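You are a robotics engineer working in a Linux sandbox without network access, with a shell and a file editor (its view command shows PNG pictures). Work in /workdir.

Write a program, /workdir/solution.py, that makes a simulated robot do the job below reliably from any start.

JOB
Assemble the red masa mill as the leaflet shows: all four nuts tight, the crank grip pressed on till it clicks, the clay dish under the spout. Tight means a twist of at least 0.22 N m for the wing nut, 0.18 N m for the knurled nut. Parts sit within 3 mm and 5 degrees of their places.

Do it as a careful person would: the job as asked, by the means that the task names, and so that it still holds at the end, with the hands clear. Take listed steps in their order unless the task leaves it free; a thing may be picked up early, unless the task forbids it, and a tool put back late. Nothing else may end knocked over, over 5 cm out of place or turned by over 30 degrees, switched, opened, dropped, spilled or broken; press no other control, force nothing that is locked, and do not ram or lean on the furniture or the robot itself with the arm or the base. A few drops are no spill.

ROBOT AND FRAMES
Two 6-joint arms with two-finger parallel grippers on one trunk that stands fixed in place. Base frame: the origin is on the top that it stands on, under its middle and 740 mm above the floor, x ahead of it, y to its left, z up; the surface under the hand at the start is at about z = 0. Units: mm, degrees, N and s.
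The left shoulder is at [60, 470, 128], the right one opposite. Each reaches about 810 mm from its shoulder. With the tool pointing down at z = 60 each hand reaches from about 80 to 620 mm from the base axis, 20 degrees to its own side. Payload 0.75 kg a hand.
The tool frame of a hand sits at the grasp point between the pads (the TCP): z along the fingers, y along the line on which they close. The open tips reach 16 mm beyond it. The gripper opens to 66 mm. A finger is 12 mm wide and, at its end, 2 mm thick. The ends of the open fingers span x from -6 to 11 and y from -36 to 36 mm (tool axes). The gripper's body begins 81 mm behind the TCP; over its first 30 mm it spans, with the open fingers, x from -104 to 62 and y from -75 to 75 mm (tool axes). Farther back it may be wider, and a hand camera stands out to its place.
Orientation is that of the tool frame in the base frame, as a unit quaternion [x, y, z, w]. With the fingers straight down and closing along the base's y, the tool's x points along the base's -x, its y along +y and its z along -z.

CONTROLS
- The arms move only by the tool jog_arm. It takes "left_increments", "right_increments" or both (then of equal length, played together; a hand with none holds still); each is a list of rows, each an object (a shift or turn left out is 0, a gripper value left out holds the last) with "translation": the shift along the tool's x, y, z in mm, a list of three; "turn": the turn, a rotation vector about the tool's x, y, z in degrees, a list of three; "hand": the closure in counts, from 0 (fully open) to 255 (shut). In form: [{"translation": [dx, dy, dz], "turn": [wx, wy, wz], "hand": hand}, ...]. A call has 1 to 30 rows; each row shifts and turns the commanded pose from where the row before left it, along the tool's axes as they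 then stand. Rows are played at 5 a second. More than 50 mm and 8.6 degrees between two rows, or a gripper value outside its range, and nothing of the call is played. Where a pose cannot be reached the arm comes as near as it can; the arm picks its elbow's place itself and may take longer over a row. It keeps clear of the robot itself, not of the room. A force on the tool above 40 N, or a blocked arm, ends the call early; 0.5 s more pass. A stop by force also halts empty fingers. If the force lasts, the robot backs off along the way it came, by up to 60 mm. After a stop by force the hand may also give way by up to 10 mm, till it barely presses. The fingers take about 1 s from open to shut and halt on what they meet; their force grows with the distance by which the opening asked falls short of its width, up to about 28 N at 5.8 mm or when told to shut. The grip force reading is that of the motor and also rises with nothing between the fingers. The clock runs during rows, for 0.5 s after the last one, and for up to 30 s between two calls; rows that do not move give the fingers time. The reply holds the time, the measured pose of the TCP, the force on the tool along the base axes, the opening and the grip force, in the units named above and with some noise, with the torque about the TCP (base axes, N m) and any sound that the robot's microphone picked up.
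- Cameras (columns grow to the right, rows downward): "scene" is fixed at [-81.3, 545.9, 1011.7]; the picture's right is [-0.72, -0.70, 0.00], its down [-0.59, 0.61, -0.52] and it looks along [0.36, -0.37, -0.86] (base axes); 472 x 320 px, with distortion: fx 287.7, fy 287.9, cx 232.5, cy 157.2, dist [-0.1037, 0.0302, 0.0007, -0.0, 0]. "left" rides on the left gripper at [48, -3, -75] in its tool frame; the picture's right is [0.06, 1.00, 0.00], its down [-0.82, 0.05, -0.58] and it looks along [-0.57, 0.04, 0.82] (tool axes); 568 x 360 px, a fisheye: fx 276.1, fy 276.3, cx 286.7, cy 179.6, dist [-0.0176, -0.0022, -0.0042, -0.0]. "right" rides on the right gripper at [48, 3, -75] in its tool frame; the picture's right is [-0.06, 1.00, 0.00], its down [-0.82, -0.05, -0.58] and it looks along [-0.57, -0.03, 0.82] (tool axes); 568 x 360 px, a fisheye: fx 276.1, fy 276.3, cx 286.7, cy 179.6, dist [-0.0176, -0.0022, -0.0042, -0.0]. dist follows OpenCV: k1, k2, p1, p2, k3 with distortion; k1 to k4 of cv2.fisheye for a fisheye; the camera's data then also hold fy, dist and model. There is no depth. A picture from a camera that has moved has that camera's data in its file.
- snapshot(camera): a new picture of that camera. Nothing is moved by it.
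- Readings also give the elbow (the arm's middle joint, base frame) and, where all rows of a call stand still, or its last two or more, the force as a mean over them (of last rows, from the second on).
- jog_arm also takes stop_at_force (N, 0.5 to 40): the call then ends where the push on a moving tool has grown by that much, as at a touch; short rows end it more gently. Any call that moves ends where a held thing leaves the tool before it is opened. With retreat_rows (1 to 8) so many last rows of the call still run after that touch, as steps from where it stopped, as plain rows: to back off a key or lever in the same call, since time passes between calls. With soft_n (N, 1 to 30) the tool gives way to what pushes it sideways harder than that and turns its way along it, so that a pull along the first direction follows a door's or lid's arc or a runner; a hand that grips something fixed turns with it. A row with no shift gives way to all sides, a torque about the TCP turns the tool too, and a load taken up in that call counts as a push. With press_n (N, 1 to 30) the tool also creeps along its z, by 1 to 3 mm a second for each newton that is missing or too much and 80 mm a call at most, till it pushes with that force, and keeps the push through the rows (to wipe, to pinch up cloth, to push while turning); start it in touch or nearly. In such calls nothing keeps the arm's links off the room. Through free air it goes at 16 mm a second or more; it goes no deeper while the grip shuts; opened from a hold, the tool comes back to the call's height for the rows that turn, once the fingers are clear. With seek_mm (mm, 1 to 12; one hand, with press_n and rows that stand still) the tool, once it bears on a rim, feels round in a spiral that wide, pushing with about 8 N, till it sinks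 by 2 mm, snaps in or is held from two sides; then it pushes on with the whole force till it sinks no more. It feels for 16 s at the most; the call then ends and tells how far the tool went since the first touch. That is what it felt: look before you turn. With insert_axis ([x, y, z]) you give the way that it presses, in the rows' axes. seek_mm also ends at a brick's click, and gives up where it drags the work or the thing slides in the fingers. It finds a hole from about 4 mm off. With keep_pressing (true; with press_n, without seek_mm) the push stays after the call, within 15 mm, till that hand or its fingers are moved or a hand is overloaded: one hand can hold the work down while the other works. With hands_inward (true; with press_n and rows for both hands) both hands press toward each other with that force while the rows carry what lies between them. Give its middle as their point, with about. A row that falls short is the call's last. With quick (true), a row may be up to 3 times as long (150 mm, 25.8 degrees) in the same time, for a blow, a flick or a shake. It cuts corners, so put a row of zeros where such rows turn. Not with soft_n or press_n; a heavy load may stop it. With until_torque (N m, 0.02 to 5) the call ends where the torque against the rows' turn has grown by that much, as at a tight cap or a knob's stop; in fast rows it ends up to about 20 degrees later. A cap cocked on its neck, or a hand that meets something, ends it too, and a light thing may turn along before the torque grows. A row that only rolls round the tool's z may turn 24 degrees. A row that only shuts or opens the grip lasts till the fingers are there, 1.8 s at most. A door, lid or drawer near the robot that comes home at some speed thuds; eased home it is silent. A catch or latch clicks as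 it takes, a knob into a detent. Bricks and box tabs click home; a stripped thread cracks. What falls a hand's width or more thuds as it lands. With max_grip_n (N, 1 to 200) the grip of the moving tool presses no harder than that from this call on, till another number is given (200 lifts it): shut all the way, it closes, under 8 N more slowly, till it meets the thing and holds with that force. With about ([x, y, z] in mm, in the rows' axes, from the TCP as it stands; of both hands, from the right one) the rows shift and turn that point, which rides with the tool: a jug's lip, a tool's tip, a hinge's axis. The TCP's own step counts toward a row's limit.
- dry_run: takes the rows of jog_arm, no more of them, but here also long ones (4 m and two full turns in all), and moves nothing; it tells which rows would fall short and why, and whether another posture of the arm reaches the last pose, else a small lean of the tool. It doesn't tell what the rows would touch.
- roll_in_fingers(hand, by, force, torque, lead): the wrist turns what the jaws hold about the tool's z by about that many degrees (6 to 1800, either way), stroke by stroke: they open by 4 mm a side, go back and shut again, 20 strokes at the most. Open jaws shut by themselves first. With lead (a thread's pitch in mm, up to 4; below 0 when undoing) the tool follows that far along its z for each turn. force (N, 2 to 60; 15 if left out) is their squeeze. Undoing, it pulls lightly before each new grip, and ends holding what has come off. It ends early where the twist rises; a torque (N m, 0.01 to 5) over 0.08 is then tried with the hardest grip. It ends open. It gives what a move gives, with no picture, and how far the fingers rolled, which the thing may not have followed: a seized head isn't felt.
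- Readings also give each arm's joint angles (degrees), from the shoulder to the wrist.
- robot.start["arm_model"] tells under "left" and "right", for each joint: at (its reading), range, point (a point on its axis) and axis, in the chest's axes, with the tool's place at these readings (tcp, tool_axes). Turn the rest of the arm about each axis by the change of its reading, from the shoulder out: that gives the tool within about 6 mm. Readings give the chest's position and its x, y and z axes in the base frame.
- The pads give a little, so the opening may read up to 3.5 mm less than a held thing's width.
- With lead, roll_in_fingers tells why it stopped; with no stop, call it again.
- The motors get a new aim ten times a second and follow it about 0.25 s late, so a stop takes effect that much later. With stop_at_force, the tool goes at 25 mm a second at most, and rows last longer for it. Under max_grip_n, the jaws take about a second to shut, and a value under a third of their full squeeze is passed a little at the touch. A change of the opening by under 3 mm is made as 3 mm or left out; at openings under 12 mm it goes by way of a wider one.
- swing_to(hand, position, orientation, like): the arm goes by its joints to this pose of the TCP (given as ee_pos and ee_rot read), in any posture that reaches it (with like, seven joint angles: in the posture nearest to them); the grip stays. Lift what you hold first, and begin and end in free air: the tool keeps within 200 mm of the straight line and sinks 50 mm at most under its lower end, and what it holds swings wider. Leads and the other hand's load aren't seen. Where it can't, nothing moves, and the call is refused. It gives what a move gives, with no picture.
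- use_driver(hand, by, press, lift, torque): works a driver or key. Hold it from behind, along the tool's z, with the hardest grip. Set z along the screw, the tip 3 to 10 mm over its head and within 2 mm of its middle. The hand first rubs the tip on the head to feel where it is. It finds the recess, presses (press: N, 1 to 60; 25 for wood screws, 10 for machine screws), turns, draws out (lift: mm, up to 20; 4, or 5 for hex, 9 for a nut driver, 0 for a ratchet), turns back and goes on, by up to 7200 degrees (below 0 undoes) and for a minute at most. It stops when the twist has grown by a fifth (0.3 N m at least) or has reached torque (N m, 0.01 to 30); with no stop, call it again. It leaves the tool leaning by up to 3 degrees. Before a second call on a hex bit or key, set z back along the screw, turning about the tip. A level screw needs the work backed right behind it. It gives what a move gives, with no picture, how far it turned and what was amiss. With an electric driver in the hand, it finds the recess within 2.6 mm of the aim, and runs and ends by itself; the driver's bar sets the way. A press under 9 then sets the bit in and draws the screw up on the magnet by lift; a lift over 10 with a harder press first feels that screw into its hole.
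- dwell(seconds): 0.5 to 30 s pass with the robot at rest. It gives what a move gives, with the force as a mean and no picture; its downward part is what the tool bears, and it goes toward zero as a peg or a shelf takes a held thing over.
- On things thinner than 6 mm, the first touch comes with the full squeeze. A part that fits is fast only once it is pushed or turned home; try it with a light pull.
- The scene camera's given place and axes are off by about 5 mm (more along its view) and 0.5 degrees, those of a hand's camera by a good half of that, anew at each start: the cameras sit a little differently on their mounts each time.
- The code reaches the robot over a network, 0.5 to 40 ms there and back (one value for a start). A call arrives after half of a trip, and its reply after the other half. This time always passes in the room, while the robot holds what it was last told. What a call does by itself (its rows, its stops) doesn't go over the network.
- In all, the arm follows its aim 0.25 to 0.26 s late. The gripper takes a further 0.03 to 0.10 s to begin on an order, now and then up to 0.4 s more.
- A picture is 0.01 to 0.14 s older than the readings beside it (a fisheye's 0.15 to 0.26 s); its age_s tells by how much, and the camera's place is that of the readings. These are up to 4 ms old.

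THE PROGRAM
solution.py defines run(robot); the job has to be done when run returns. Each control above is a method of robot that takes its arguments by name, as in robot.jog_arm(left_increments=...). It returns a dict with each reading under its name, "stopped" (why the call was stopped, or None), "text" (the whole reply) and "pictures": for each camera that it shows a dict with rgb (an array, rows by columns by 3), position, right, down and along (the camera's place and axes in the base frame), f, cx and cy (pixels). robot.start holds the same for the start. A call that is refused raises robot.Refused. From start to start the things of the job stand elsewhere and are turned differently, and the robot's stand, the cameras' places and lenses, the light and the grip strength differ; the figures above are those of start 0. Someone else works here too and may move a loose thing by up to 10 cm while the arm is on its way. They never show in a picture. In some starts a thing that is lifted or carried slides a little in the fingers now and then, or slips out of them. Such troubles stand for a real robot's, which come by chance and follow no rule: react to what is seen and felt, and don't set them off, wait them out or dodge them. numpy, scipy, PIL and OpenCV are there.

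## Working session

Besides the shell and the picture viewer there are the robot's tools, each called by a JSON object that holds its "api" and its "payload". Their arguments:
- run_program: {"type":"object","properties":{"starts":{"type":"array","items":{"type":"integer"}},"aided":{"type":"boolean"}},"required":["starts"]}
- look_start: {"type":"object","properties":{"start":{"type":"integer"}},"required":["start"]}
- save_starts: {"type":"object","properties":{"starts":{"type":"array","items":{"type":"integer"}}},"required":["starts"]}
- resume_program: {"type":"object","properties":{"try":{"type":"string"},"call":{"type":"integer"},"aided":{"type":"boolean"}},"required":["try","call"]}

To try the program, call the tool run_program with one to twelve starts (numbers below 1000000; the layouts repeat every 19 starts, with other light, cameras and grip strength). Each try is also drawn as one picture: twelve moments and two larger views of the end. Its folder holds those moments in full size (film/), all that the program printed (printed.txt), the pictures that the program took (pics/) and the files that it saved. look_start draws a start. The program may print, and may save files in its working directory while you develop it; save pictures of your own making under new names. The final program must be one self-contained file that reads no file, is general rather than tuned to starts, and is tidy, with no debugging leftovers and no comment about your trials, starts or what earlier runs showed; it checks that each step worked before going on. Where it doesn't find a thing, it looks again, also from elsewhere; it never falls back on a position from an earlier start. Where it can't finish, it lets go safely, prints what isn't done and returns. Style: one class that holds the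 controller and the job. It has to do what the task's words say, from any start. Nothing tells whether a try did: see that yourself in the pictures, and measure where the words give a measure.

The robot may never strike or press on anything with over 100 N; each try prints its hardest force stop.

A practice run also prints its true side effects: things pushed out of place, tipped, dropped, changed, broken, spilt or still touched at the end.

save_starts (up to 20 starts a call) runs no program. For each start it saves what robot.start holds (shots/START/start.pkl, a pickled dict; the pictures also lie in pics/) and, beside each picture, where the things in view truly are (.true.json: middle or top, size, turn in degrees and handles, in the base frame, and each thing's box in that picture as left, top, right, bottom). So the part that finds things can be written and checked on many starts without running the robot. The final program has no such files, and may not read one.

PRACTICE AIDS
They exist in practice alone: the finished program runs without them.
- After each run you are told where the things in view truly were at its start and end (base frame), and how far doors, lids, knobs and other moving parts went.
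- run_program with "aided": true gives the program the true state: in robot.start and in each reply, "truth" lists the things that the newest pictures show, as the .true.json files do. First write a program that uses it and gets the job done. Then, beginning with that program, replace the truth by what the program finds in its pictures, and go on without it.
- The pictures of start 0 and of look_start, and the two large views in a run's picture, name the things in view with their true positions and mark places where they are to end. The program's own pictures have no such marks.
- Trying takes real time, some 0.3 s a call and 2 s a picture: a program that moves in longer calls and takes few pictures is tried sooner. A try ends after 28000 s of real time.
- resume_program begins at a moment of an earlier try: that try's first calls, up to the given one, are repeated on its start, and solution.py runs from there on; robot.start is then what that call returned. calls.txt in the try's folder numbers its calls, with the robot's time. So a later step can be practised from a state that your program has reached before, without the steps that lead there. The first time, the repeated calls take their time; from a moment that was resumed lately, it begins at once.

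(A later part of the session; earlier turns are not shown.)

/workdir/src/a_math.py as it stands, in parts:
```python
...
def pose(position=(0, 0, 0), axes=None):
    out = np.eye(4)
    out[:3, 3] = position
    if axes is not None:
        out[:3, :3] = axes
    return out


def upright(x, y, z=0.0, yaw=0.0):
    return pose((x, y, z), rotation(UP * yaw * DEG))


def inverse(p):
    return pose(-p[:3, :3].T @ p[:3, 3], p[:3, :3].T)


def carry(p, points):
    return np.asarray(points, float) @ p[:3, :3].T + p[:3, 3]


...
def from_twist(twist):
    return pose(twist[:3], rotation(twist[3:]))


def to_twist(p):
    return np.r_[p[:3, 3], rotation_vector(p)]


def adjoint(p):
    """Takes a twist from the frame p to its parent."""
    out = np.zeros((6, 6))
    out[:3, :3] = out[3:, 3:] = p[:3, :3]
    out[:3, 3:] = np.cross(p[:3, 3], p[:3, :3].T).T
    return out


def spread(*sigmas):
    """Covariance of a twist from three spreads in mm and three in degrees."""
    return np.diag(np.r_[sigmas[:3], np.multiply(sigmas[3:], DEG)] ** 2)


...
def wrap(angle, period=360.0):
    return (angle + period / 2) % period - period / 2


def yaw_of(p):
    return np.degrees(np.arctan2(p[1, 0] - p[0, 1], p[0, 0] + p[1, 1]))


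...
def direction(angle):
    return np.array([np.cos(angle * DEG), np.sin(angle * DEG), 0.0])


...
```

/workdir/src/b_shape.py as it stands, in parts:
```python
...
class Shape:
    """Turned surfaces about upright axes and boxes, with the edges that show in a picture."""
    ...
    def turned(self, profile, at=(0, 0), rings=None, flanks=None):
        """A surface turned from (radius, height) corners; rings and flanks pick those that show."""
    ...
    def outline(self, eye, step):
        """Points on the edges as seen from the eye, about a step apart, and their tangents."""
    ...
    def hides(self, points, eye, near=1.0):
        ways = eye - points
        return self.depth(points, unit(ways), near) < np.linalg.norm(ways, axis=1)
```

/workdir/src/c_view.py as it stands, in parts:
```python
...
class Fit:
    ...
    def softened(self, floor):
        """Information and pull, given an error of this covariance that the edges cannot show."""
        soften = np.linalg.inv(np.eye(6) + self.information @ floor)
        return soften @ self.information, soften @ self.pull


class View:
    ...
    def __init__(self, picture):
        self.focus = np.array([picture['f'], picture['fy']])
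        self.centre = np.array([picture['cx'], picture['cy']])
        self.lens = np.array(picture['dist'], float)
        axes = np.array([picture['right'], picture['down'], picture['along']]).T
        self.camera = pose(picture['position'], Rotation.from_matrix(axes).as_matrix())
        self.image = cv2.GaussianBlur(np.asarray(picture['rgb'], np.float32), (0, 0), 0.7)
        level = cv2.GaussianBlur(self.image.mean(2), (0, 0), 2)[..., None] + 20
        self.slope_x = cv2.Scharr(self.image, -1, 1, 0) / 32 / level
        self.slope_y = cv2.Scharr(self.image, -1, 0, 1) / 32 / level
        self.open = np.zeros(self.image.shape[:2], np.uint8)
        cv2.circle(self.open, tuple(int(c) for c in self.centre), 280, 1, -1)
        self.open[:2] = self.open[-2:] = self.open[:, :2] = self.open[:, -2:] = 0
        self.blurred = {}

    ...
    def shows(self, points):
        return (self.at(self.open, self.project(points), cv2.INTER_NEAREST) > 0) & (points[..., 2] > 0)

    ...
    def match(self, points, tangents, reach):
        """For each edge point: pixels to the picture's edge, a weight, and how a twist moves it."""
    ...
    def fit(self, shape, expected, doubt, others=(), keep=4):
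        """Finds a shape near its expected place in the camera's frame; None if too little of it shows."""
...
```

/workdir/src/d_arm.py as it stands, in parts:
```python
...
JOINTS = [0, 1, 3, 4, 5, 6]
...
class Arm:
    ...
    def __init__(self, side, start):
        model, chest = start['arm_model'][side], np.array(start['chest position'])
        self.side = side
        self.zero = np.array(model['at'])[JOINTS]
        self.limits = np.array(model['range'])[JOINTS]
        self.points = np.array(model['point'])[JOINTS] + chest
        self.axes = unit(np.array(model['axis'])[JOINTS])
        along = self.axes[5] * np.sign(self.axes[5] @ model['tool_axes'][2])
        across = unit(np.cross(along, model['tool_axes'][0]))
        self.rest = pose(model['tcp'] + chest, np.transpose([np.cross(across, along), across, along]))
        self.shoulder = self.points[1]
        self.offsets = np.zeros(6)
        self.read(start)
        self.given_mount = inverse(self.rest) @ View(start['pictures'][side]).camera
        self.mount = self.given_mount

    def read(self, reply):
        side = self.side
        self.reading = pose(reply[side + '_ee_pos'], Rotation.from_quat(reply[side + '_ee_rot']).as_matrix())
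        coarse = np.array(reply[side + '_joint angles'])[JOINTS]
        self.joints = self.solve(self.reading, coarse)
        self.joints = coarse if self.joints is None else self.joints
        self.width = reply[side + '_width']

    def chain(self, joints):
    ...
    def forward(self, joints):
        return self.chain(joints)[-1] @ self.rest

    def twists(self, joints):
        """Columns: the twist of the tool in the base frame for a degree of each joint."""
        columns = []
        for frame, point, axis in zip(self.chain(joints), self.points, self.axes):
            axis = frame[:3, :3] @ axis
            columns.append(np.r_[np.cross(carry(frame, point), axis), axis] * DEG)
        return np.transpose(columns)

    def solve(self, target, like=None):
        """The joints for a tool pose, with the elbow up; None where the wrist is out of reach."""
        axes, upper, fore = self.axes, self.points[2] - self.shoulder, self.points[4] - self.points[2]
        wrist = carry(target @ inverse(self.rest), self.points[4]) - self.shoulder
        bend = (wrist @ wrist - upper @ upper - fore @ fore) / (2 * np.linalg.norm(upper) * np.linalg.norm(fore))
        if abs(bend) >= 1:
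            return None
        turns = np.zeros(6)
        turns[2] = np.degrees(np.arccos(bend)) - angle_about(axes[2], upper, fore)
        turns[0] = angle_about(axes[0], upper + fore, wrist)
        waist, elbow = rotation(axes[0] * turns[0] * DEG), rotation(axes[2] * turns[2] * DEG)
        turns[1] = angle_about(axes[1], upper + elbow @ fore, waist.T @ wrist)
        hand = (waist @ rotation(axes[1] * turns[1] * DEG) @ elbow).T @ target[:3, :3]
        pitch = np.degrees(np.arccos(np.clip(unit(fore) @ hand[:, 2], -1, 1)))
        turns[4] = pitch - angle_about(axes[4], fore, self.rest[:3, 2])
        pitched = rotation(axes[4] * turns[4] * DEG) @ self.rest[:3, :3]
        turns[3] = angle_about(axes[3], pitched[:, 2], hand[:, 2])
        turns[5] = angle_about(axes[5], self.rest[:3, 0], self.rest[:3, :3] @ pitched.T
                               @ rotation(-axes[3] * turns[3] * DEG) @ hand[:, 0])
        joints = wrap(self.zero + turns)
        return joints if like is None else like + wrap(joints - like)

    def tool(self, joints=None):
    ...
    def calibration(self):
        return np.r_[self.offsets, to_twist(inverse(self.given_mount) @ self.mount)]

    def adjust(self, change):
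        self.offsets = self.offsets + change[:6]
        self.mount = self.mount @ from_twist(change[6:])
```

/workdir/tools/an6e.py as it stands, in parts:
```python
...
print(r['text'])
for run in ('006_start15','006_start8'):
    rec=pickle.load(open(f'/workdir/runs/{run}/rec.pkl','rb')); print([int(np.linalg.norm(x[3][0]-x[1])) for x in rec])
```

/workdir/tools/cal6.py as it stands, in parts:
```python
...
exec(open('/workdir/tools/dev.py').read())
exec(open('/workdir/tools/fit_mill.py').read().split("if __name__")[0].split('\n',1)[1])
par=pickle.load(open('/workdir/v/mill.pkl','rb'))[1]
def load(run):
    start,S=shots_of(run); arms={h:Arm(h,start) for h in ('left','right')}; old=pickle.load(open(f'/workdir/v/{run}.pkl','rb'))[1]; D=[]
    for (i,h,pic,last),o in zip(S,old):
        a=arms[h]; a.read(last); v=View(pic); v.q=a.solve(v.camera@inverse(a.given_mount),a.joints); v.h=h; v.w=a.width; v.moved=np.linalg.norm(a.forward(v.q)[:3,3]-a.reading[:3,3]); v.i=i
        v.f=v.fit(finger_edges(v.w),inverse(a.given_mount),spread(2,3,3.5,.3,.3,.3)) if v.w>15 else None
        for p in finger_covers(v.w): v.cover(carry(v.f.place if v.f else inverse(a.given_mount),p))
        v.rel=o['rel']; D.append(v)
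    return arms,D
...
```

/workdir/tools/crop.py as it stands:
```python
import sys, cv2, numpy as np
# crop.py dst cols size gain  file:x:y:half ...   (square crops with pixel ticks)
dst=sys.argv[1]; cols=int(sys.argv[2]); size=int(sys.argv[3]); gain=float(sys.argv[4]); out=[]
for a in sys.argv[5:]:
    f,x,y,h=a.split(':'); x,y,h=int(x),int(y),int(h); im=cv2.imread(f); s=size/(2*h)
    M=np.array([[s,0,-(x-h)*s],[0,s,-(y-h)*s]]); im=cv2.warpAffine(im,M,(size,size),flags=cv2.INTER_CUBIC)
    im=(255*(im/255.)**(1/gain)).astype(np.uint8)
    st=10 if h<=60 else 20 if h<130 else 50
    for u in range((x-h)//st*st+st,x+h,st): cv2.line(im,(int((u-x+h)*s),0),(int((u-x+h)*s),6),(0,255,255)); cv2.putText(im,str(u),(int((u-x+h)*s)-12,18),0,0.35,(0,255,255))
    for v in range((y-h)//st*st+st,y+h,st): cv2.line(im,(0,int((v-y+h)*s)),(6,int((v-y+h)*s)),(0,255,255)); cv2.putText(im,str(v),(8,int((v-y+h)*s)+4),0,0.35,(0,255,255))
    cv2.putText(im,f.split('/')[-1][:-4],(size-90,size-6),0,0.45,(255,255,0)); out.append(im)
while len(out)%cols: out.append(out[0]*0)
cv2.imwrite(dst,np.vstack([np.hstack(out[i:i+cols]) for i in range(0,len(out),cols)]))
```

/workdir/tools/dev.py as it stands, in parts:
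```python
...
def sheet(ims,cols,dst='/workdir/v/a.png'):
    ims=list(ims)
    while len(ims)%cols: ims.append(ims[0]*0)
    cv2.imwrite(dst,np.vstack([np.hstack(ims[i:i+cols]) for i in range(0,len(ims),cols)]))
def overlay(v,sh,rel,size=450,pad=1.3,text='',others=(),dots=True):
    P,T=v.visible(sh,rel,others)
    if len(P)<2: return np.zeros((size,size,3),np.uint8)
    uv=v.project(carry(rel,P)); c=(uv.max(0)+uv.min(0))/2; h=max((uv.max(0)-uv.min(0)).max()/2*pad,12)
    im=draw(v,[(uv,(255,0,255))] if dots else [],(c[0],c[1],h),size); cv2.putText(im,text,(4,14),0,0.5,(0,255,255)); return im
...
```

View /workdir/v/a.png

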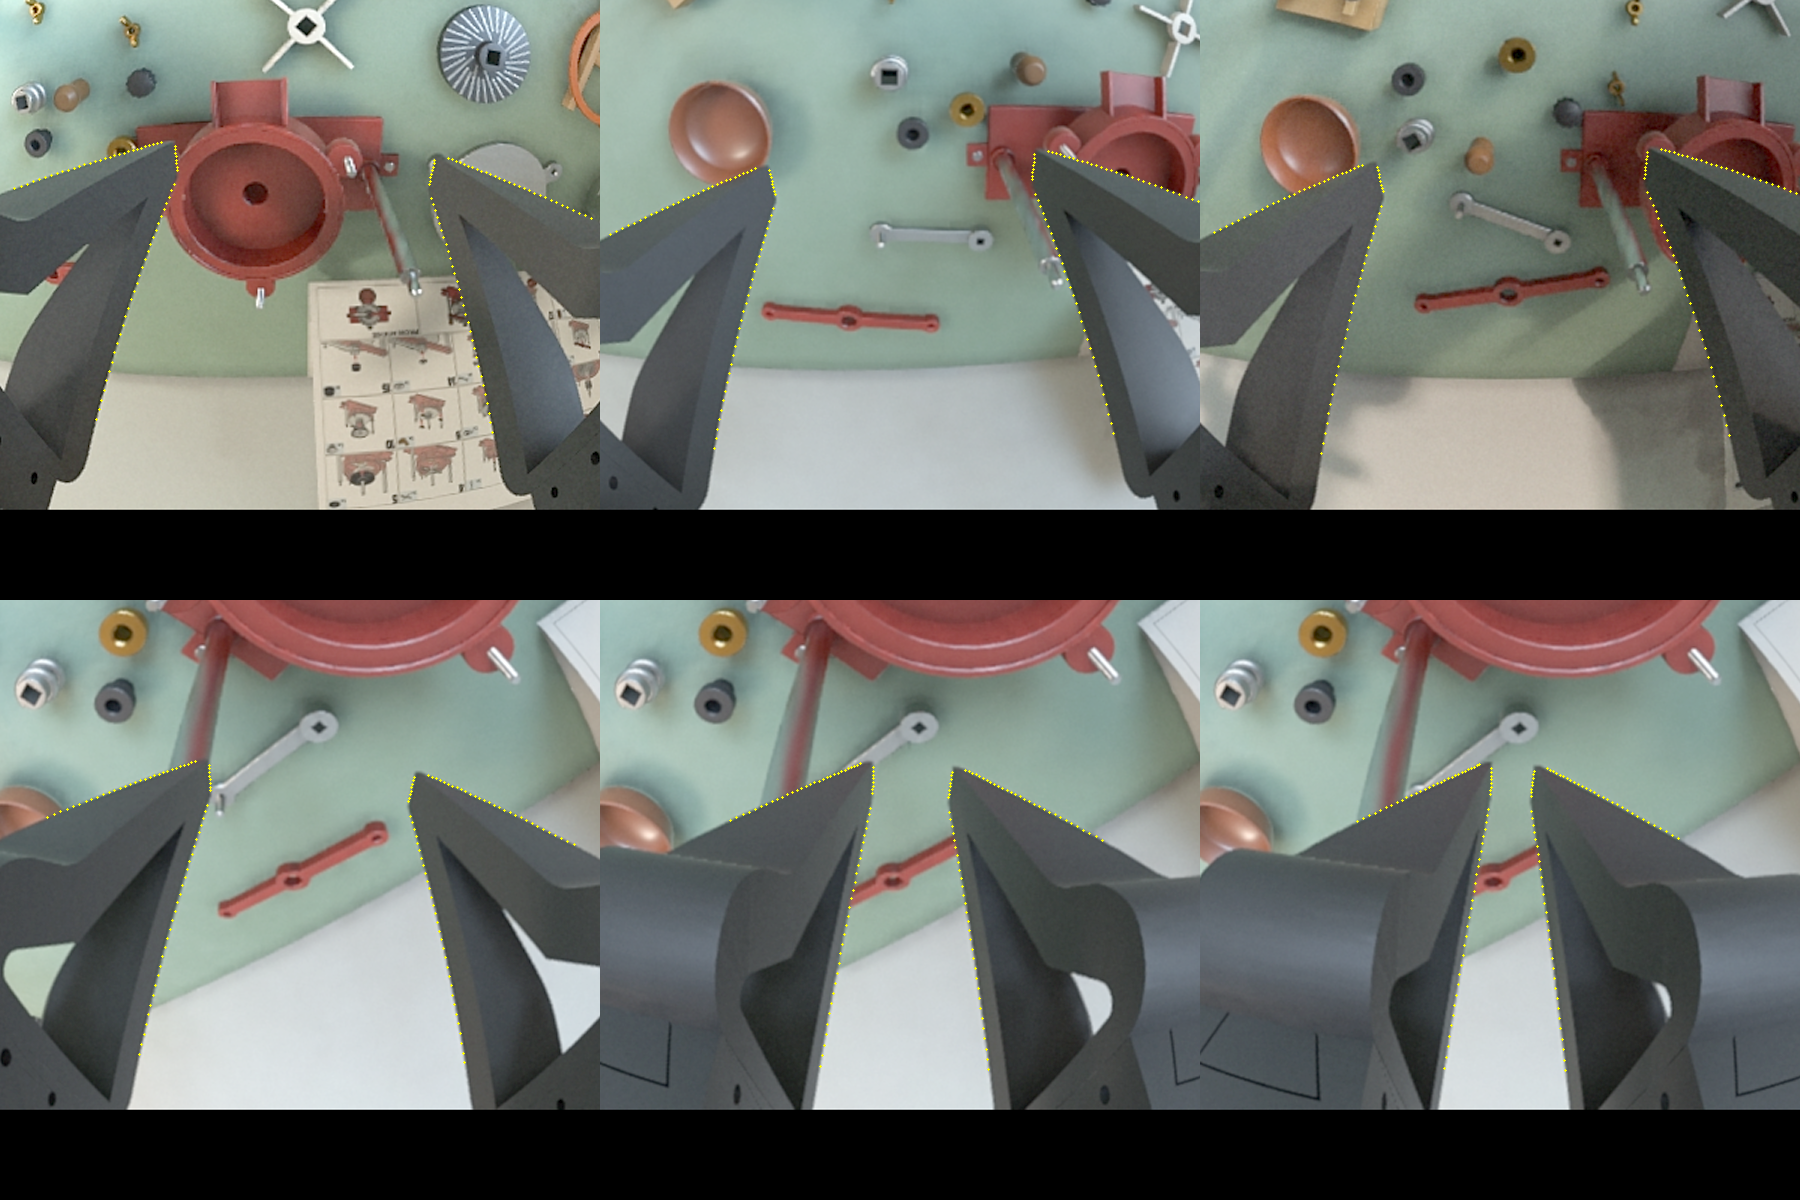

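```bash
cd /workdir && python - <<'EOF'
s=open('src/d_arm.py').read()
s=s.replace("""        coarse = np.array(reply[side + '_joint angles'])[JOINTS]
        self.joints = self.solve(self.reading, coarse)
        self.joints = coarse if self.joints is None else self.joints
        self.width = reply[side + '_width']
""","""        self.joints = self.matched(np.array(reply[side + '_joint angles'])[JOINTS], 0.06, self.reading, 0.06)
        self.width = reply[side + '_width']

    def matched(self, joints, joint_error, reading, turn_error):
        \"\"\"The joints that agree best with both their own rough readings and that of the tool.\"\"\"
        tool = self.forward(joints)
        moves = adjoint(inverse(tool)) @ self.twists(joints)
        weight = np.linalg.inv(spread(0.1, 0.1, 0.1, turn_error, turn_error, turn_error))
        return joints + np.linalg.solve(moves.T @ weight @ moves + np.eye(6) / joint_error ** 2,
                                        moves.T @ weight @ to_twist(inverse(tool) @ reading))
""").replace("def solve(self, target, like=None):","def solve(self, target):").replace("""        joints = wrap(self.zero + turns)
        return joints if like is None else like + wrap(joints - like)
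""","""        return wrap(self.zero + turns)
""").replace("np.array(start['chest position'])","np.round(start['chest position'])")
open('src/d_arm.py','w').write(s)
s=open('tools/cal6.py').read()
s=s.replace("a.solve(v.camera@inverse(a.given_mount),a.joints)","a.matched(a.joints,0.5,v.camera@inverse(a.given_mount),0.02)")
open('tools/cal6.py','w').write(s)
EOF
python tools/cal6.py 006_start4 | awk 'NR%2==1'
```

```text
3 l 0.66 839 0.20s moved 0.3 [-0.76 -0.8   0.1 ] [-0.14  0.15  0.01] fing 0.93 [-1.46 -3.26  1.07] [ 0.15  0.13 -0.2 ]
7 l 0.64 754 0.18s moved 0.8 [0.25 0.37 0.  ] [ 0.1  -0.05  0.01] fing 0.97 [-1.29 -3.38  1.2 ] [ 0.09  0.06 -0.14]
11 l 0.66 694 0.17s moved 0.8 [-0.17  0.44 -0.04] [ 0.07  0.03 -0.04] fing 0.96 [-1.41 -3.32  1.2 ] [ 0.13  0.09 -0.21]
15 l 0.67 418 0.12s moved 0.7 [-0.55 -0.24  0.06] [-0.05  0.08  0.09] fing 0.96 [-1.29 -3.28  1.16] [ 0.13  0.06 -0.12]
19 l 0.62 860 0.20s moved 1.0 [1.38 0.32 0.35] [ 0.05 -0.26  0.29] fing 0.92 [-1.45 -3.31  1.12] [ 0.09  0.12 -0.2 ]
23 l 0.64 859 0.20s moved 1.0 [-0.02 -0.11  0.14] [0.   0.02 0.01] fing 0.95 [-1.25 -3.4   1.22] [ 0.08  0.03 -0.14]
27 l 0.69 862 0.20s moved 0.5 [-0.12  0.12  0.13] [ 0.04  0.03 -0.02] fing 0.95 [-1.34 -3.34  1.21] [ 0.12  0.08 -0.17]
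31 l 0.69 569 0.13s moved 0.8 [ 0.51 -0.36  0.18] [-0.04 -0.11 -0.03] fing 0.96 [-1.37 -3.37  1.25] [ 0.1   0.07 -0.2 ]
35 l 0.68 841 0.16s moved 0.2 [-0.59 -0.08  0.18] [0.01 0.09 0.04] fing 0.95 [-1.35 -3.38  1.31] [ 0.12  0.06 -0.2 ]
39 l 0.60 725 0.15s moved 0.1 [ 2.69 -0.46 -2.3 ] [-0.19 -0.67 -0.16] fing 0.94 [-1.24 -3.32  1.19] [ 0.11  0.02 -0.15]
43 l 0.67 660 0.15s moved 0.4 [-0.18  0.11  0.2 ] [ 0.05  0.04 -0.01] fing 0.97 [-1.35 -3.34  1.18] [ 0.1   0.07 -0.19]
47 l 0.63 713 0.15s moved 1.2 [ 0.28 -0.16  0.12] [-0.04 -0.07  0.  ] fing 0.93 [-1.57 -3.32  1.14] [ 0.1   0.18 -0.21]
51 l 0.71 601 0.13s moved 0.6 [-0.16  0.05  0.01] [ 0.02  0.04 -0.03] fing 0.95 [-1.41 -3.31  1.28] [ 0.18  0.11 -0.2 ]
55 l 0.71 592 0.14s moved 0.6 [-0.1  -0.2   0.11] [-0.04  0.03  0.02] fing 0.94 [-1.37 -3.3   1.18] [ 0.12  0.11 -0.13]
59 l 0.61 623 0.13s moved 0.5 [2.77 3.18 0.19] [ 0.38 -0.59  0.52] fing 0.94 [-1.42 -3.44  1.18] [ 0.02  0.12 -0.15]
64 l 0.71 478 0.11s moved 0.8 [-0.19  0.01 -0.02] [0.01 0.05 0.01] fing 0.96 [-1.38 -3.19  1.13] [ 0.19  0.08 -0.17]
106 l 0.71 495 0.12s moved 0.8 [-0.16  0.   -0.03] [0.01 0.05 0.  ] fing 0.95 [-1.32 -3.15  1.06] [ 0.21  0.04 -0.17]
135 l 0.71 473 0.11s moved 0.5 [-0.11 -0.04  0.02] [0.   0.03 0.  ] fing 0.96 [-1.36 -3.18  1.12] [ 0.2   0.07 -0.18]
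139 l 0.73 434 0.12s moved 0.4 [-0.33  0.07 -0.08] [0.02 0.09 0.02] fing 0.96 [-1.49 -3.31  1.64] [ 0.2   0.18 -0.22]
143 l 0.73 436 0.14s moved 0.3 [-0.2   0.04 -0.09] [0.01 0.06 0.  ] fing 0.00 [0. 0. 0.] [0. 0. 0.]
147 l 0.71 472 0.12s moved 0.3 [-0.16  0.08 -0.01] [ 0.03  0.04 -0.  ] fing 0.96 [-1.35 -3.16  1.1 ] [ 0.2   0.07 -0.18]
152 r 0.65 603 0.16s moved 1.1 [-0.24 -0.44  0.32] [-0.05  0.1  -0.11] fing 0.89 [-1.22 -1.17 -0.57] [-0.05  0.12  0.19]
156 r 0.67 675 0.17s moved 0.9 [0.07 0.03 0.34] [ 0.02 -0.02 -0.01] fing 0.92 [-1.14 -1.05 -0.6 ] [0.02 0.05 0.17]
160 r 0.61 704 0.18s moved 2.1 [-0.28  0.27  0.31] [0.07 0.04 0.02] fing 0.85 [-1.33 -1.1  -0.55] [0.03 0.18 0.16]
164 r 0.60 738 0.18s moved 0.8 [-0.73 -0.18  0.55] [ 0.01  0.1  -0.02] fing 0.93 [-1.29 -1.04 -0.68] [0.02 0.14 0.2 ]
168 r 0.62 732 0.18s moved 1.1 [-0.22  0.21  0.64] [0.09 0.03 0.01] fing 0.92 [-1.16 -1.14 -0.6 ] [-0.03  0.08  0.22]
172 r 0.62 805 0.18s moved 1.3 [-3.11  1.99 -0.38] [ 0.33  0.69 -0.23] fing 0.90 [-1.05 -1.1  -0.72] [-0.03  0.02  0.19]
176 r 0.63 679 0.17s moved 1.5 [-0.38  0.35  0.37] [0.07 0.04 0.02] fing 0.88 [-1.3  -1.   -0.74] [0.01 0.13 0.18]
180 r 0.67 758 0.18s moved 1.1 [-0.44 -0.08  0.2 ] [ 0.02  0.07 -0.02] fing 0.93 [-1.33 -1.19 -0.54] [-0.08  0.19  0.22]
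184 r 0.67 579 0.15s moved 1.1 [ 0.42 -0.18  0.38] [ 0.01 -0.07  0.01] fing 0.95 [-1.14 -1.19 -0.48] [-0.04  0.09  0.24]
188 r 0.61 712 0.18s moved 0.9 [-0.14 -1.19  0.04] [-0.19  0.03  0.04] fing 0.90 [-1.13 -1.18 -0.61] [-0.06  0.06  0.18][ WARN:0@22.108] global loadsave.cpp:1063 imwrite_ Unsupported depth image for selected encoder is fallbacked to CV_8U.
```

View /workdir/v/a.png

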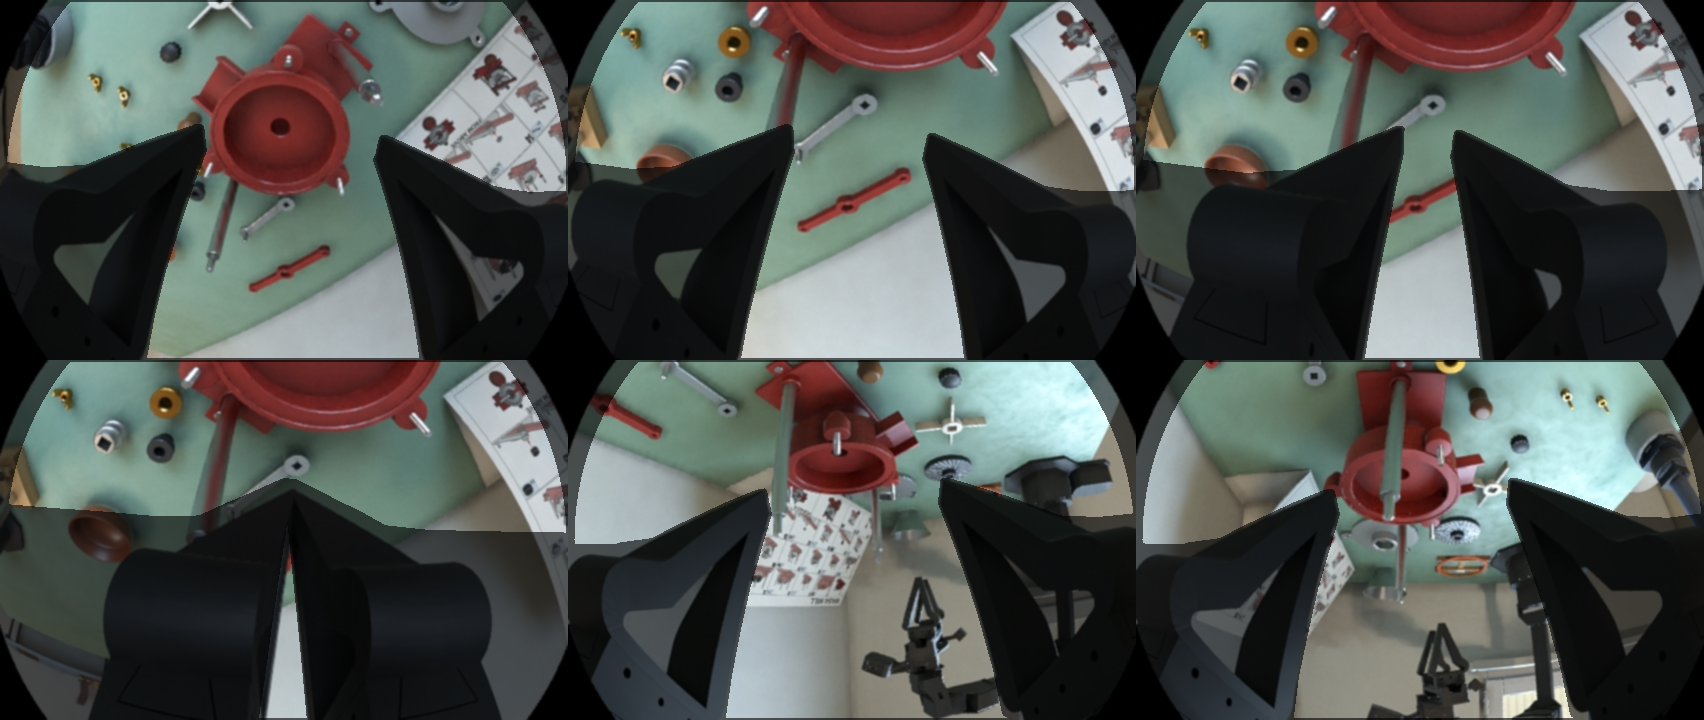

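```bash
cd /workdir && sed -i 's/self.centre), 280, 1, -1)/self.centre), 288, 1, -1)/' src/c_view.py && cat > tools/cal6b.py <<'EOF'
exec(open('/workdir/tools/cal6.py').read().split("if __name__")[0])
def mill(ro,rl,ri,zr,zl,zh,rh,zu,rb,zb,zbl,rs,zt,Rs,xf,yf,zf,yp,rp,zps,rpp,zpt,xt,yt,zta,xs,ys,zs,rped,rpf,zpf,rlo):
    s=Shape()
    s.turned([(rh,zh-14),(rh,zh),(ri,zh),(ri,zr),(rl,zr),(rl,zl),(rlo,zl),(ro,zr),(ro,zu),(rped,zu),(rped,zf)],rings=(1,3,6,8),flanks=(7,))
    for a in (0,120,240):
        at=Rs*direction(a)[:2]
        s.turned([(0,zt),(rs,zt),(rs,zb)],at,rings=(1,)); s.turned([(0,zb),(rb,zb),(rb,zbl),(0,zbl)],at,rings=(1,))
    for y in (-1,1):
        s.turned([(0,zpt),(rpp,zpt),(rpp,zps),(rp,zps),(rp,zpf),(rpf,zpf),(rpf,zf)],(0,y*yp),rings=(1,3),flanks=(1,3))
        s.box((-xt,min(y*yf,y*yt),0),(xt,max(y*yf,y*yt),zta))
    s.box((-xf,-yf,0),(xf,yf,zf))
    s.box((-xs,-ys,zs-16),(-60,ys,zs+8),edges='')
    return s
par={k:(v+3 if k[0]=='z' else v) for k,v in par.items()}; par['rlo']=par['ro']
free='ro rlo ri zr zl zh rh zu rb zb rs zt Rs xf yf zf yp rp zps rpp zpt xt yt zta'.split(); m=len(free)
runs=[]
for run,M in (('006_start4',(392,92,0,0)),('006_start15',(399,87,0,-.5)),('006_start8',(396,89,0,-.9))):
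    arms,D=load(run); D=D[:34]+D[41:]; M=upright(*M)
    for v in D: v.rel=v.rel@pose((0,0,-3)); v.slope_x=v.slope_x.astype(np.float32)
    runs.append([arms,D,M])
PR=np.r_[1.2,.4,.5,2.5,2.5,2.5,2,2.5,3.5,np.array([.3,.3,.3])*DEG]; FL=np.linalg.inv(spread(.2,.2,.2,.05,.05,.05)); N=m+28*3; p0=dict(par)
for it in range(9):
    H=np.zeros((N,N)); g=np.zeros(N); sh=mill(**par); sh2=[mill(**{**par,k:par[k]+1e-4}) for k in free]; res=[]
    for ri_,(arms,D,M) in enumerate(runs):
        o=m+28*ri_
        for k,h in enumerate(arms):
            sl=slice(o+4+12*k,o+16+12*k); H[sl,sl]+=np.diag(1/PR**2); g[sl]-=arms[h].calibration()/PR**2
            F=[v.f for v in D if v.h==h and v.f and v.w>60 and v.f.support>.7][:8]; sl=slice(o+10+12*k,o+16+12*k)
            for f in F:
                L,b=f.softened(spread(.3,.3,.5,.2,.2,.2)); d=to_twist(f.place@arms[h].mount); H[sl,sl]+=L/len(F); g[sl]-=(L@d+b)/len(F)
        H[o+2,o+2]+=1/0.01**2
        for v in D:
            a=arms[v.h]; cam=a.tool(v.q)@a.mount; pred=inverse(cam)@M; Ad=adjoint(inverse(cam)); k=list(arms).index(v.h)
            A=np.zeros((6,N)); A[:,o+4+12*k:o+10+12*k]=-Ad@a.twists(v.q+a.offsets); A[:,o+10+12*k:o+16+12*k]=-np.eye(6); A[:,o:o+4]=adjoint(pred)[:,[0,1,2,5]]
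            if it in (2,4):
                f=v.fit(sh,pred,spread(1,1,1,.2,.2,.2)); f2=v.fit(sh,v.rel,spread(1,1,1,.2,.2,.2)); v.rel=(f if f.support>f2.support-0.01 else f2).place
            eye=inverse(v.rel)[:3,3]; step=np.clip(np.linalg.norm(eye)/110,.7,4); P,T=sh.outline(eye,step); ok=v.shows(carry(v.rel,P)); ok[ok]=~sh.hides(P[ok],eye); R=v.rel[:3,:3]
            gap,w,mv=v.match(carry(v.rel,P[ok]),T[ok]@R.T,2.5); w=w/(1+(gap/.6)**2)**2; Js=np.zeros((len(gap),m))
            if it>1:
              for j,s2 in enumerate(sh2):
                P2=s2.outline(eye,step)[0]
                if len(P2)==len(P): Js[:,j]=(((P2-P)[ok]/1e-4)@R.T*mv[:,:3]).sum(1)
            e=to_twist(pred@inverse(v.rel)); Hn=mv.T@(mv*w[:,None]); r=np.linalg.solve(Hn+1e-6*np.eye(6),mv.T@(w*gap))-e
            chi=r@np.linalg.inv(np.linalg.inv(Hn)+np.linalg.inv(FL))@r/6; rob=1/(1+chi/4) if it>1 else 1
            Jf=mv@A; Jf[:,:m]=Js; rr=gap-mv@e; Hv=Hn+FL; C=mv.T@(Jf*w[:,None]); bv=mv.T@(w*rr)
            H+=rob*(Jf.T@(Jf*w[:,None])-C.T@np.linalg.solve(Hv,C)); g+=rob*(Jf.T@(w*rr)-C.T@np.linalg.solve(Hv,bv))
            v.rel=from_twist(r+e)@v.rel; x=adjoint(inverse(v.rel))@r; res.append(np.r_[ri_,k,chi,x[:3]+np.cross(x[3:],[0,0,100]),x[3:]/DEG,(adjoint(a.mount)@r)[:3]])
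    for j,k in enumerate(free): H[j,j]+=1/3**2; g[j]+=(p0[k]-par[k])/9
    dx=np.linalg.solve(H+1e-9*np.eye(N),g)
    for j,k in enumerate(free): par[k]+=dx[j]
    for ri_,run in enumerate(runs):
        o=m+28*ri_; run[2]=run[2]@from_twist(np.r_[dx[o:o+3],0,0,dx[o+3]])
        for k,h in enumerate(run[0]): run[0][h].adjust(dx[o+4+12*k:o+16+12*k])
C=np.linalg.inv(H); print(' '.join(f'{k}={par[k]:.2f}({np.sqrt(C[i,i]):.2f})' for i,k in enumerate(free))); res=np.array(res)
for ri_,(arms,D,M) in enumerate(runs):
    print(M[:3,3],yaw_of(M))
    for k,h in enumerate(arms):
        c=arms[h].calibration(); c[9:]/=DEG; R=res[(res[:,0]==ri_)&(res[:,1]==k)]; print(' ',h,c,'\n     chi',np.percentile(R[:,2],[50,90,100]),'rms',np.sqrt((R[:,3:]**2).mean(0)))
pickle.dump((par,[({h:(a.offsets,a.mount) for h,a in arms.items()},M) for arms,D,M in runs]),open('/workdir/v/cal6.pkl','wb'))
arms,D,M=runs[0]; sh=mill(**par); sheet([overlay(D[i],sh,D[i].rel,640,1.02) for i in (0,7,15,30,38,44)],3)
EOF
time python tools/cal6b.py
```

```text
Traceback (most recent call last):
  File "/workdir/tools/cal6b.py", line 1, in <module>
    exec(open('/workdir/tools/cal6.py').read().split("if __name__")[0])
    ~~~~^^^^^^^^^^^^^^^^^^^^^^^^^^^^^^^^^^^^^^^^^^^^^^^^^^^^^^^^^^^^^^^
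  File "<string>", line 3
    exec(open('/workdir/tools/fit_mill.py').read().split("
                                                         ^
SyntaxError: unterminated string literal (detected at line 3)

real	0m0.059s
user	0m0.046s
sys	0m0.012s
```

```bash
cd /workdir && sed -i '1s/.*/exec(open("\/workdir\/tools\/cal6.py").read().rsplit("if __name__",1)[0])/' tools/cal6b.py && time python tools/cal6b.py
```

```text
ro=73.98(0.05) rlo=75.04(0.03) ri=59.81(0.03) zr=87.83(0.09) zl=90.77(0.09) zh=59.11(0.10) rh=10.98(0.03) zu=48.03(0.14) rb=13.19(0.03) zb=87.11(0.10) rs=2.80(0.02) zt=114.05(0.11) Rs=86.43(0.05) xf=51.42(0.03) yf=121.66(0.06) zf=6.31(0.10) yp=108.36(0.05) rp=7.31(0.01) zps=178.71(0.11) rpp=3.98(0.02) zpt=196.67(0.11) xt=11.95(0.05) yt=142.05(0.08) zta=4.23(0.13)
[393.41  93.44  -0.  ] 0.17976725409208114
  left [ 1.04  0.25  0.19 -3.87  0.43  0.27 -1.98 -2.85  0.78 -0.03  0.06 -0.02] 
     chi [  1.19   8.59 115.2 ] rms [1.23 1.03 1.34 0.22 0.22 0.25 0.82 0.83 1.43]
  right [ 0.73  0.07 -0.25 -1.39 -0.03  0.6  -0.32 -1.12  0.62 -0.09  0.63  0.26] 
     chi [0.71 1.76 3.87] rms [0.3  0.36 0.39 0.1  0.11 0.12 0.7  0.66 0.47]
[400.93  87.15   0.01] -0.5293530766594039
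  left [ 0.7   0.07 -0.07 -0.85 -2.6   3.05 -3.21  0.51 -1.47 -0.06 -0.18  0.03] 
     chi [  1.07   3.35 465.63] rms [1.71 1.73 2.71 0.37 0.39 0.3  1.28 1.06 2.72]
  right [-1.02  0.04 -0.28  0.5   0.85 -2.34 -0.71  2.82  2.44 -0.26  0.13  0.42] 
     chi [0.77 1.49 1.57] rms [0.3  0.32 0.34 0.11 0.09 0.12 0.61 0.49 0.52]
[396.81  88.8   -0.  ] -0.8126954986580116
  left [ 2.05  0.25  0.46 -4.05 -2.81 -0.62  0.54 -0.83  2.46  0.06  0.27  0.31] 
     chi [ 2.31  8.25 79.73] rms [0.5  0.98 1.19 0.16 0.16 0.24 1.04 0.58 1.21]
  right [-0.58  0.28 -0.4   0.26  1.63 -0.52 -2.04 -1.11  2.52 -0.37  0.37  0.1 ] 
     chi [0.72 1.53 6.13] rms [0.32 0.34 0.39 0.11 0.13 0.13 0.49 0.98 0.48]
real	3m27.031s
user	5m10.634s
sys	0m5.277s
```

```bash
cd /workdir && P=runs/005_start4/pics; python tools/crop.py v/a.png 4 450 1.5 $P/008_right.png:290:88:45 $P/010_right.png:290:88:55 $P/104_left.png:105:130:60 $P/017_right.png:290:103:45 $P/019_right.png:290:95:55 $P/100_left.png:225:283:30 $P/022_right.png:280:132:45 $P/024_right.png:285:110:60 $P/100_left.png:225:58:45 $P/102_left.png:230:63:45 $P/100_left.png:290:218:45 $P/104_left.png:320:160:50 $P/051_right.png:312:55:60 $P/053_right.png:290:80:80 $P/062_right.png:290:150:100 $P/064_right.png:290:110:110
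```

```text
(no output)
```

View /workdir/v/a.png

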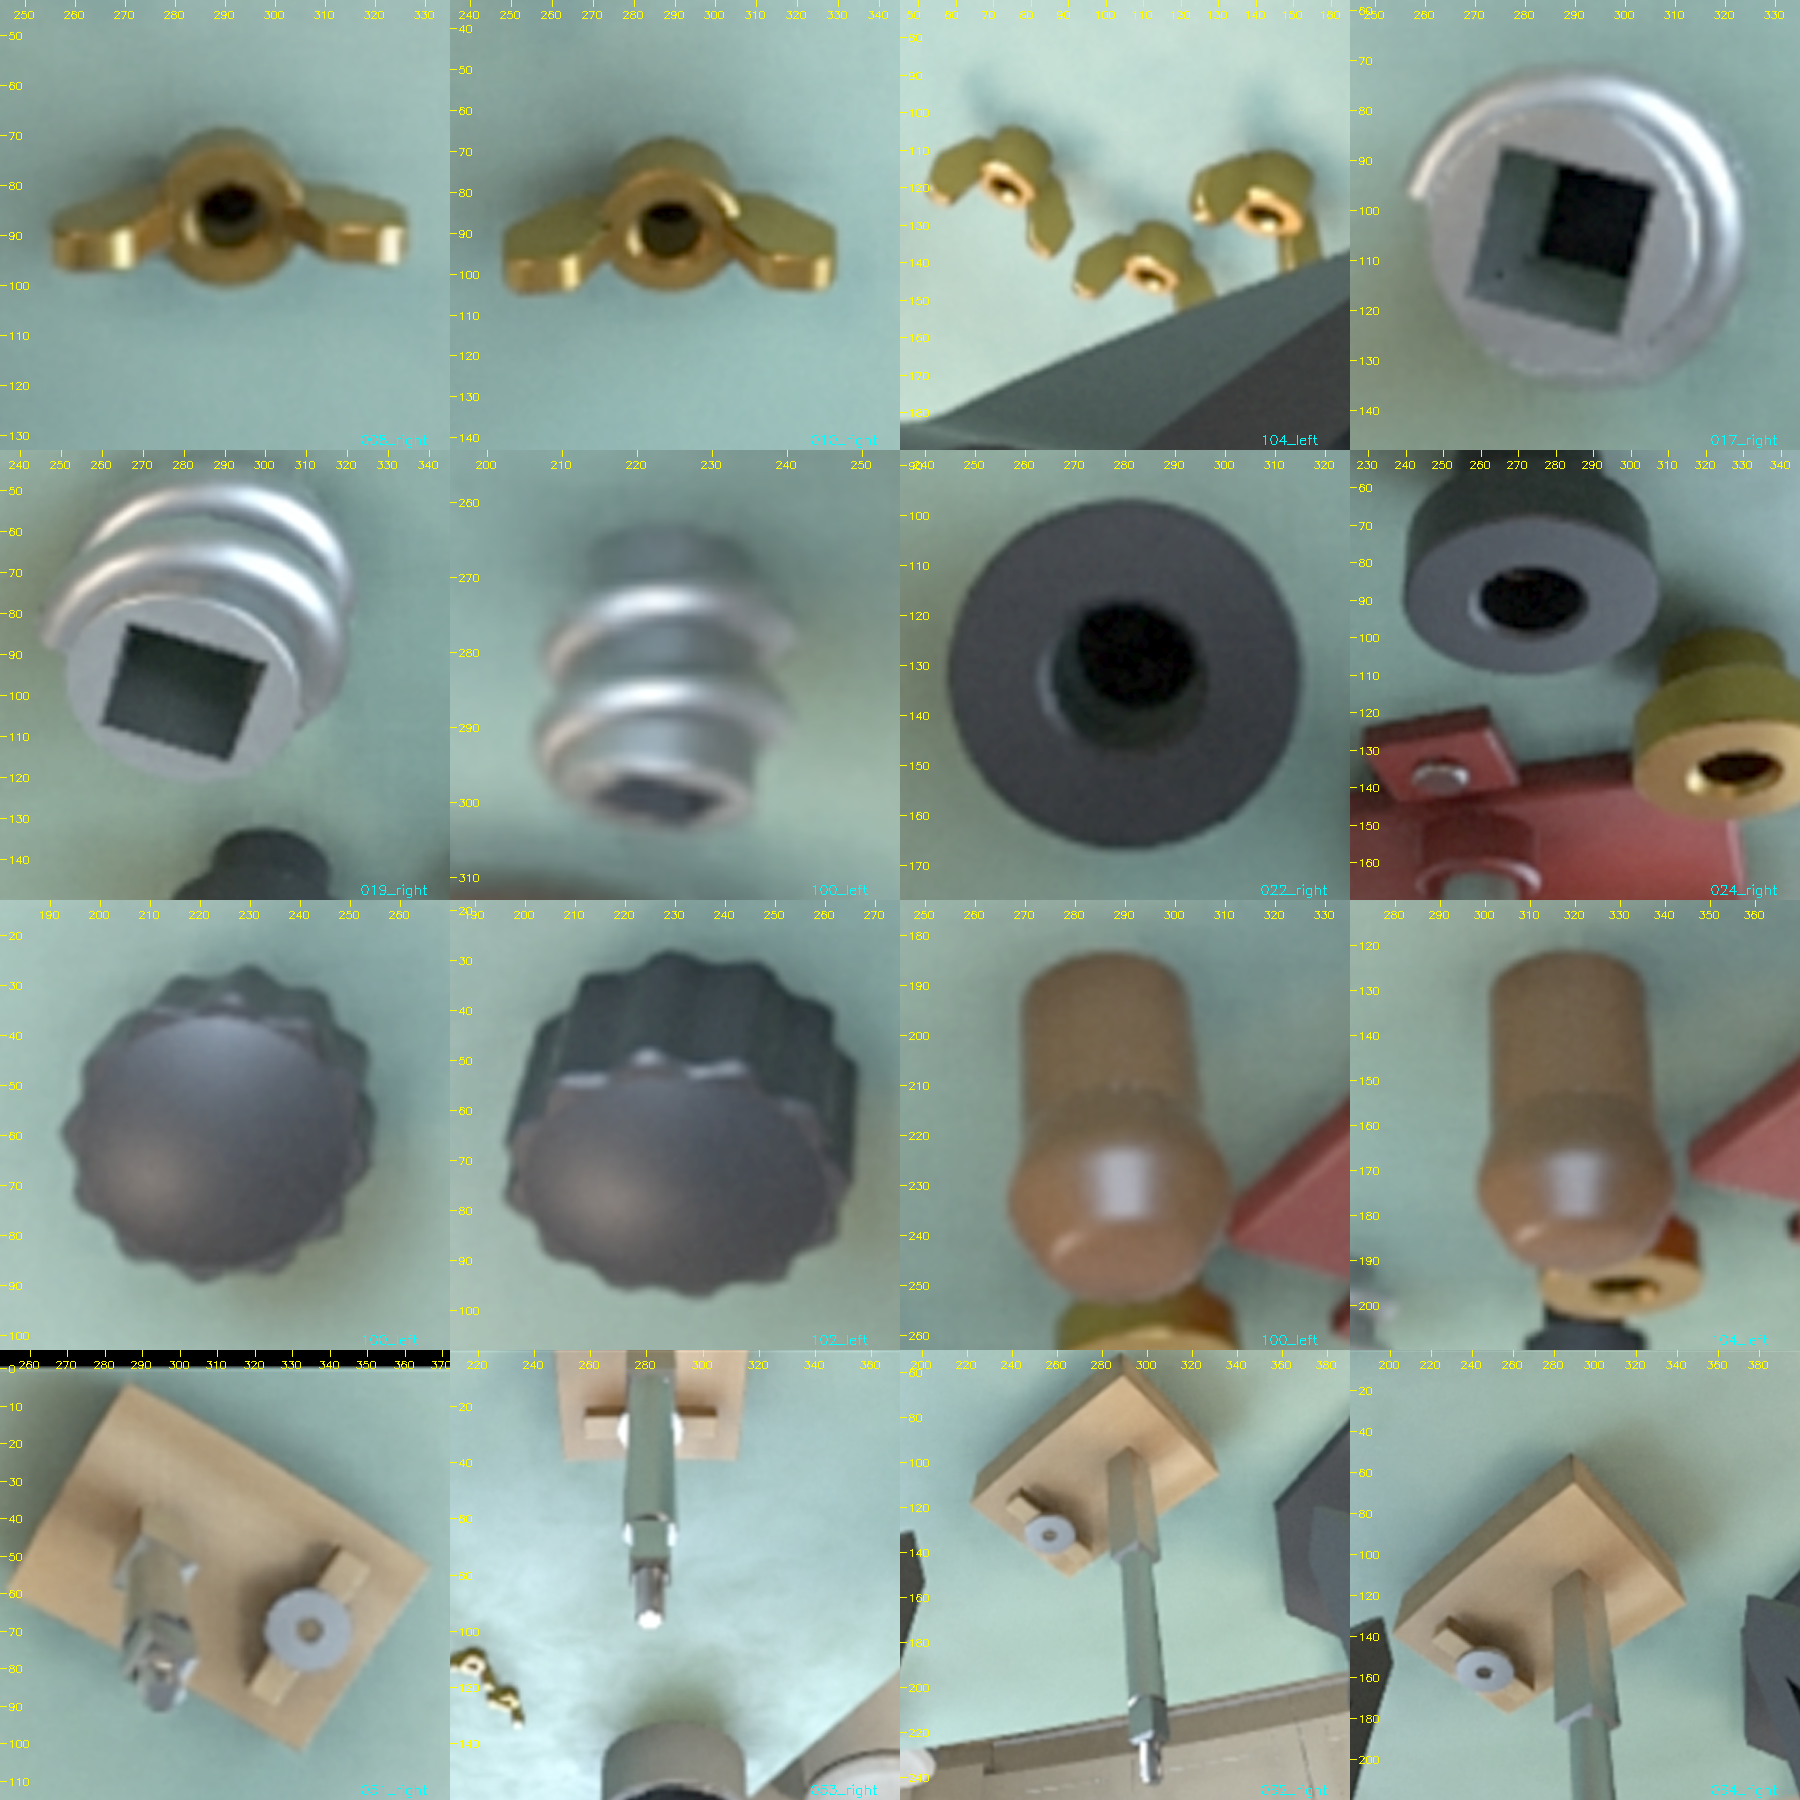

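```bash
cd /workdir && P=runs/005_start4/pics; python tools/crop.py v/a.png 4 450 1.5 $P/028_right.png:280:80:90 $P/030_right.png:284:110:110 $P/032_right.png:284:110:110 $P/035_right.png:280:95:140 $P/037_right.png:284:100:110 $P/039_right.png:284:100:110 $P/042_right.png:284:100:110 $P/047_right.png:284:100:110 $P/070_left.png:270:95:85 $P/072_left.png:284:100:110 $P/074_left.png:275:95:85 $P/077_left.png:284:100:110 $P/082_left.png:284:100:130 $P/085_left.png:265:90:110 $P/090_left.png:284:100:130 $P/095_left.png:295:100:110
```

```text
(no output)
```

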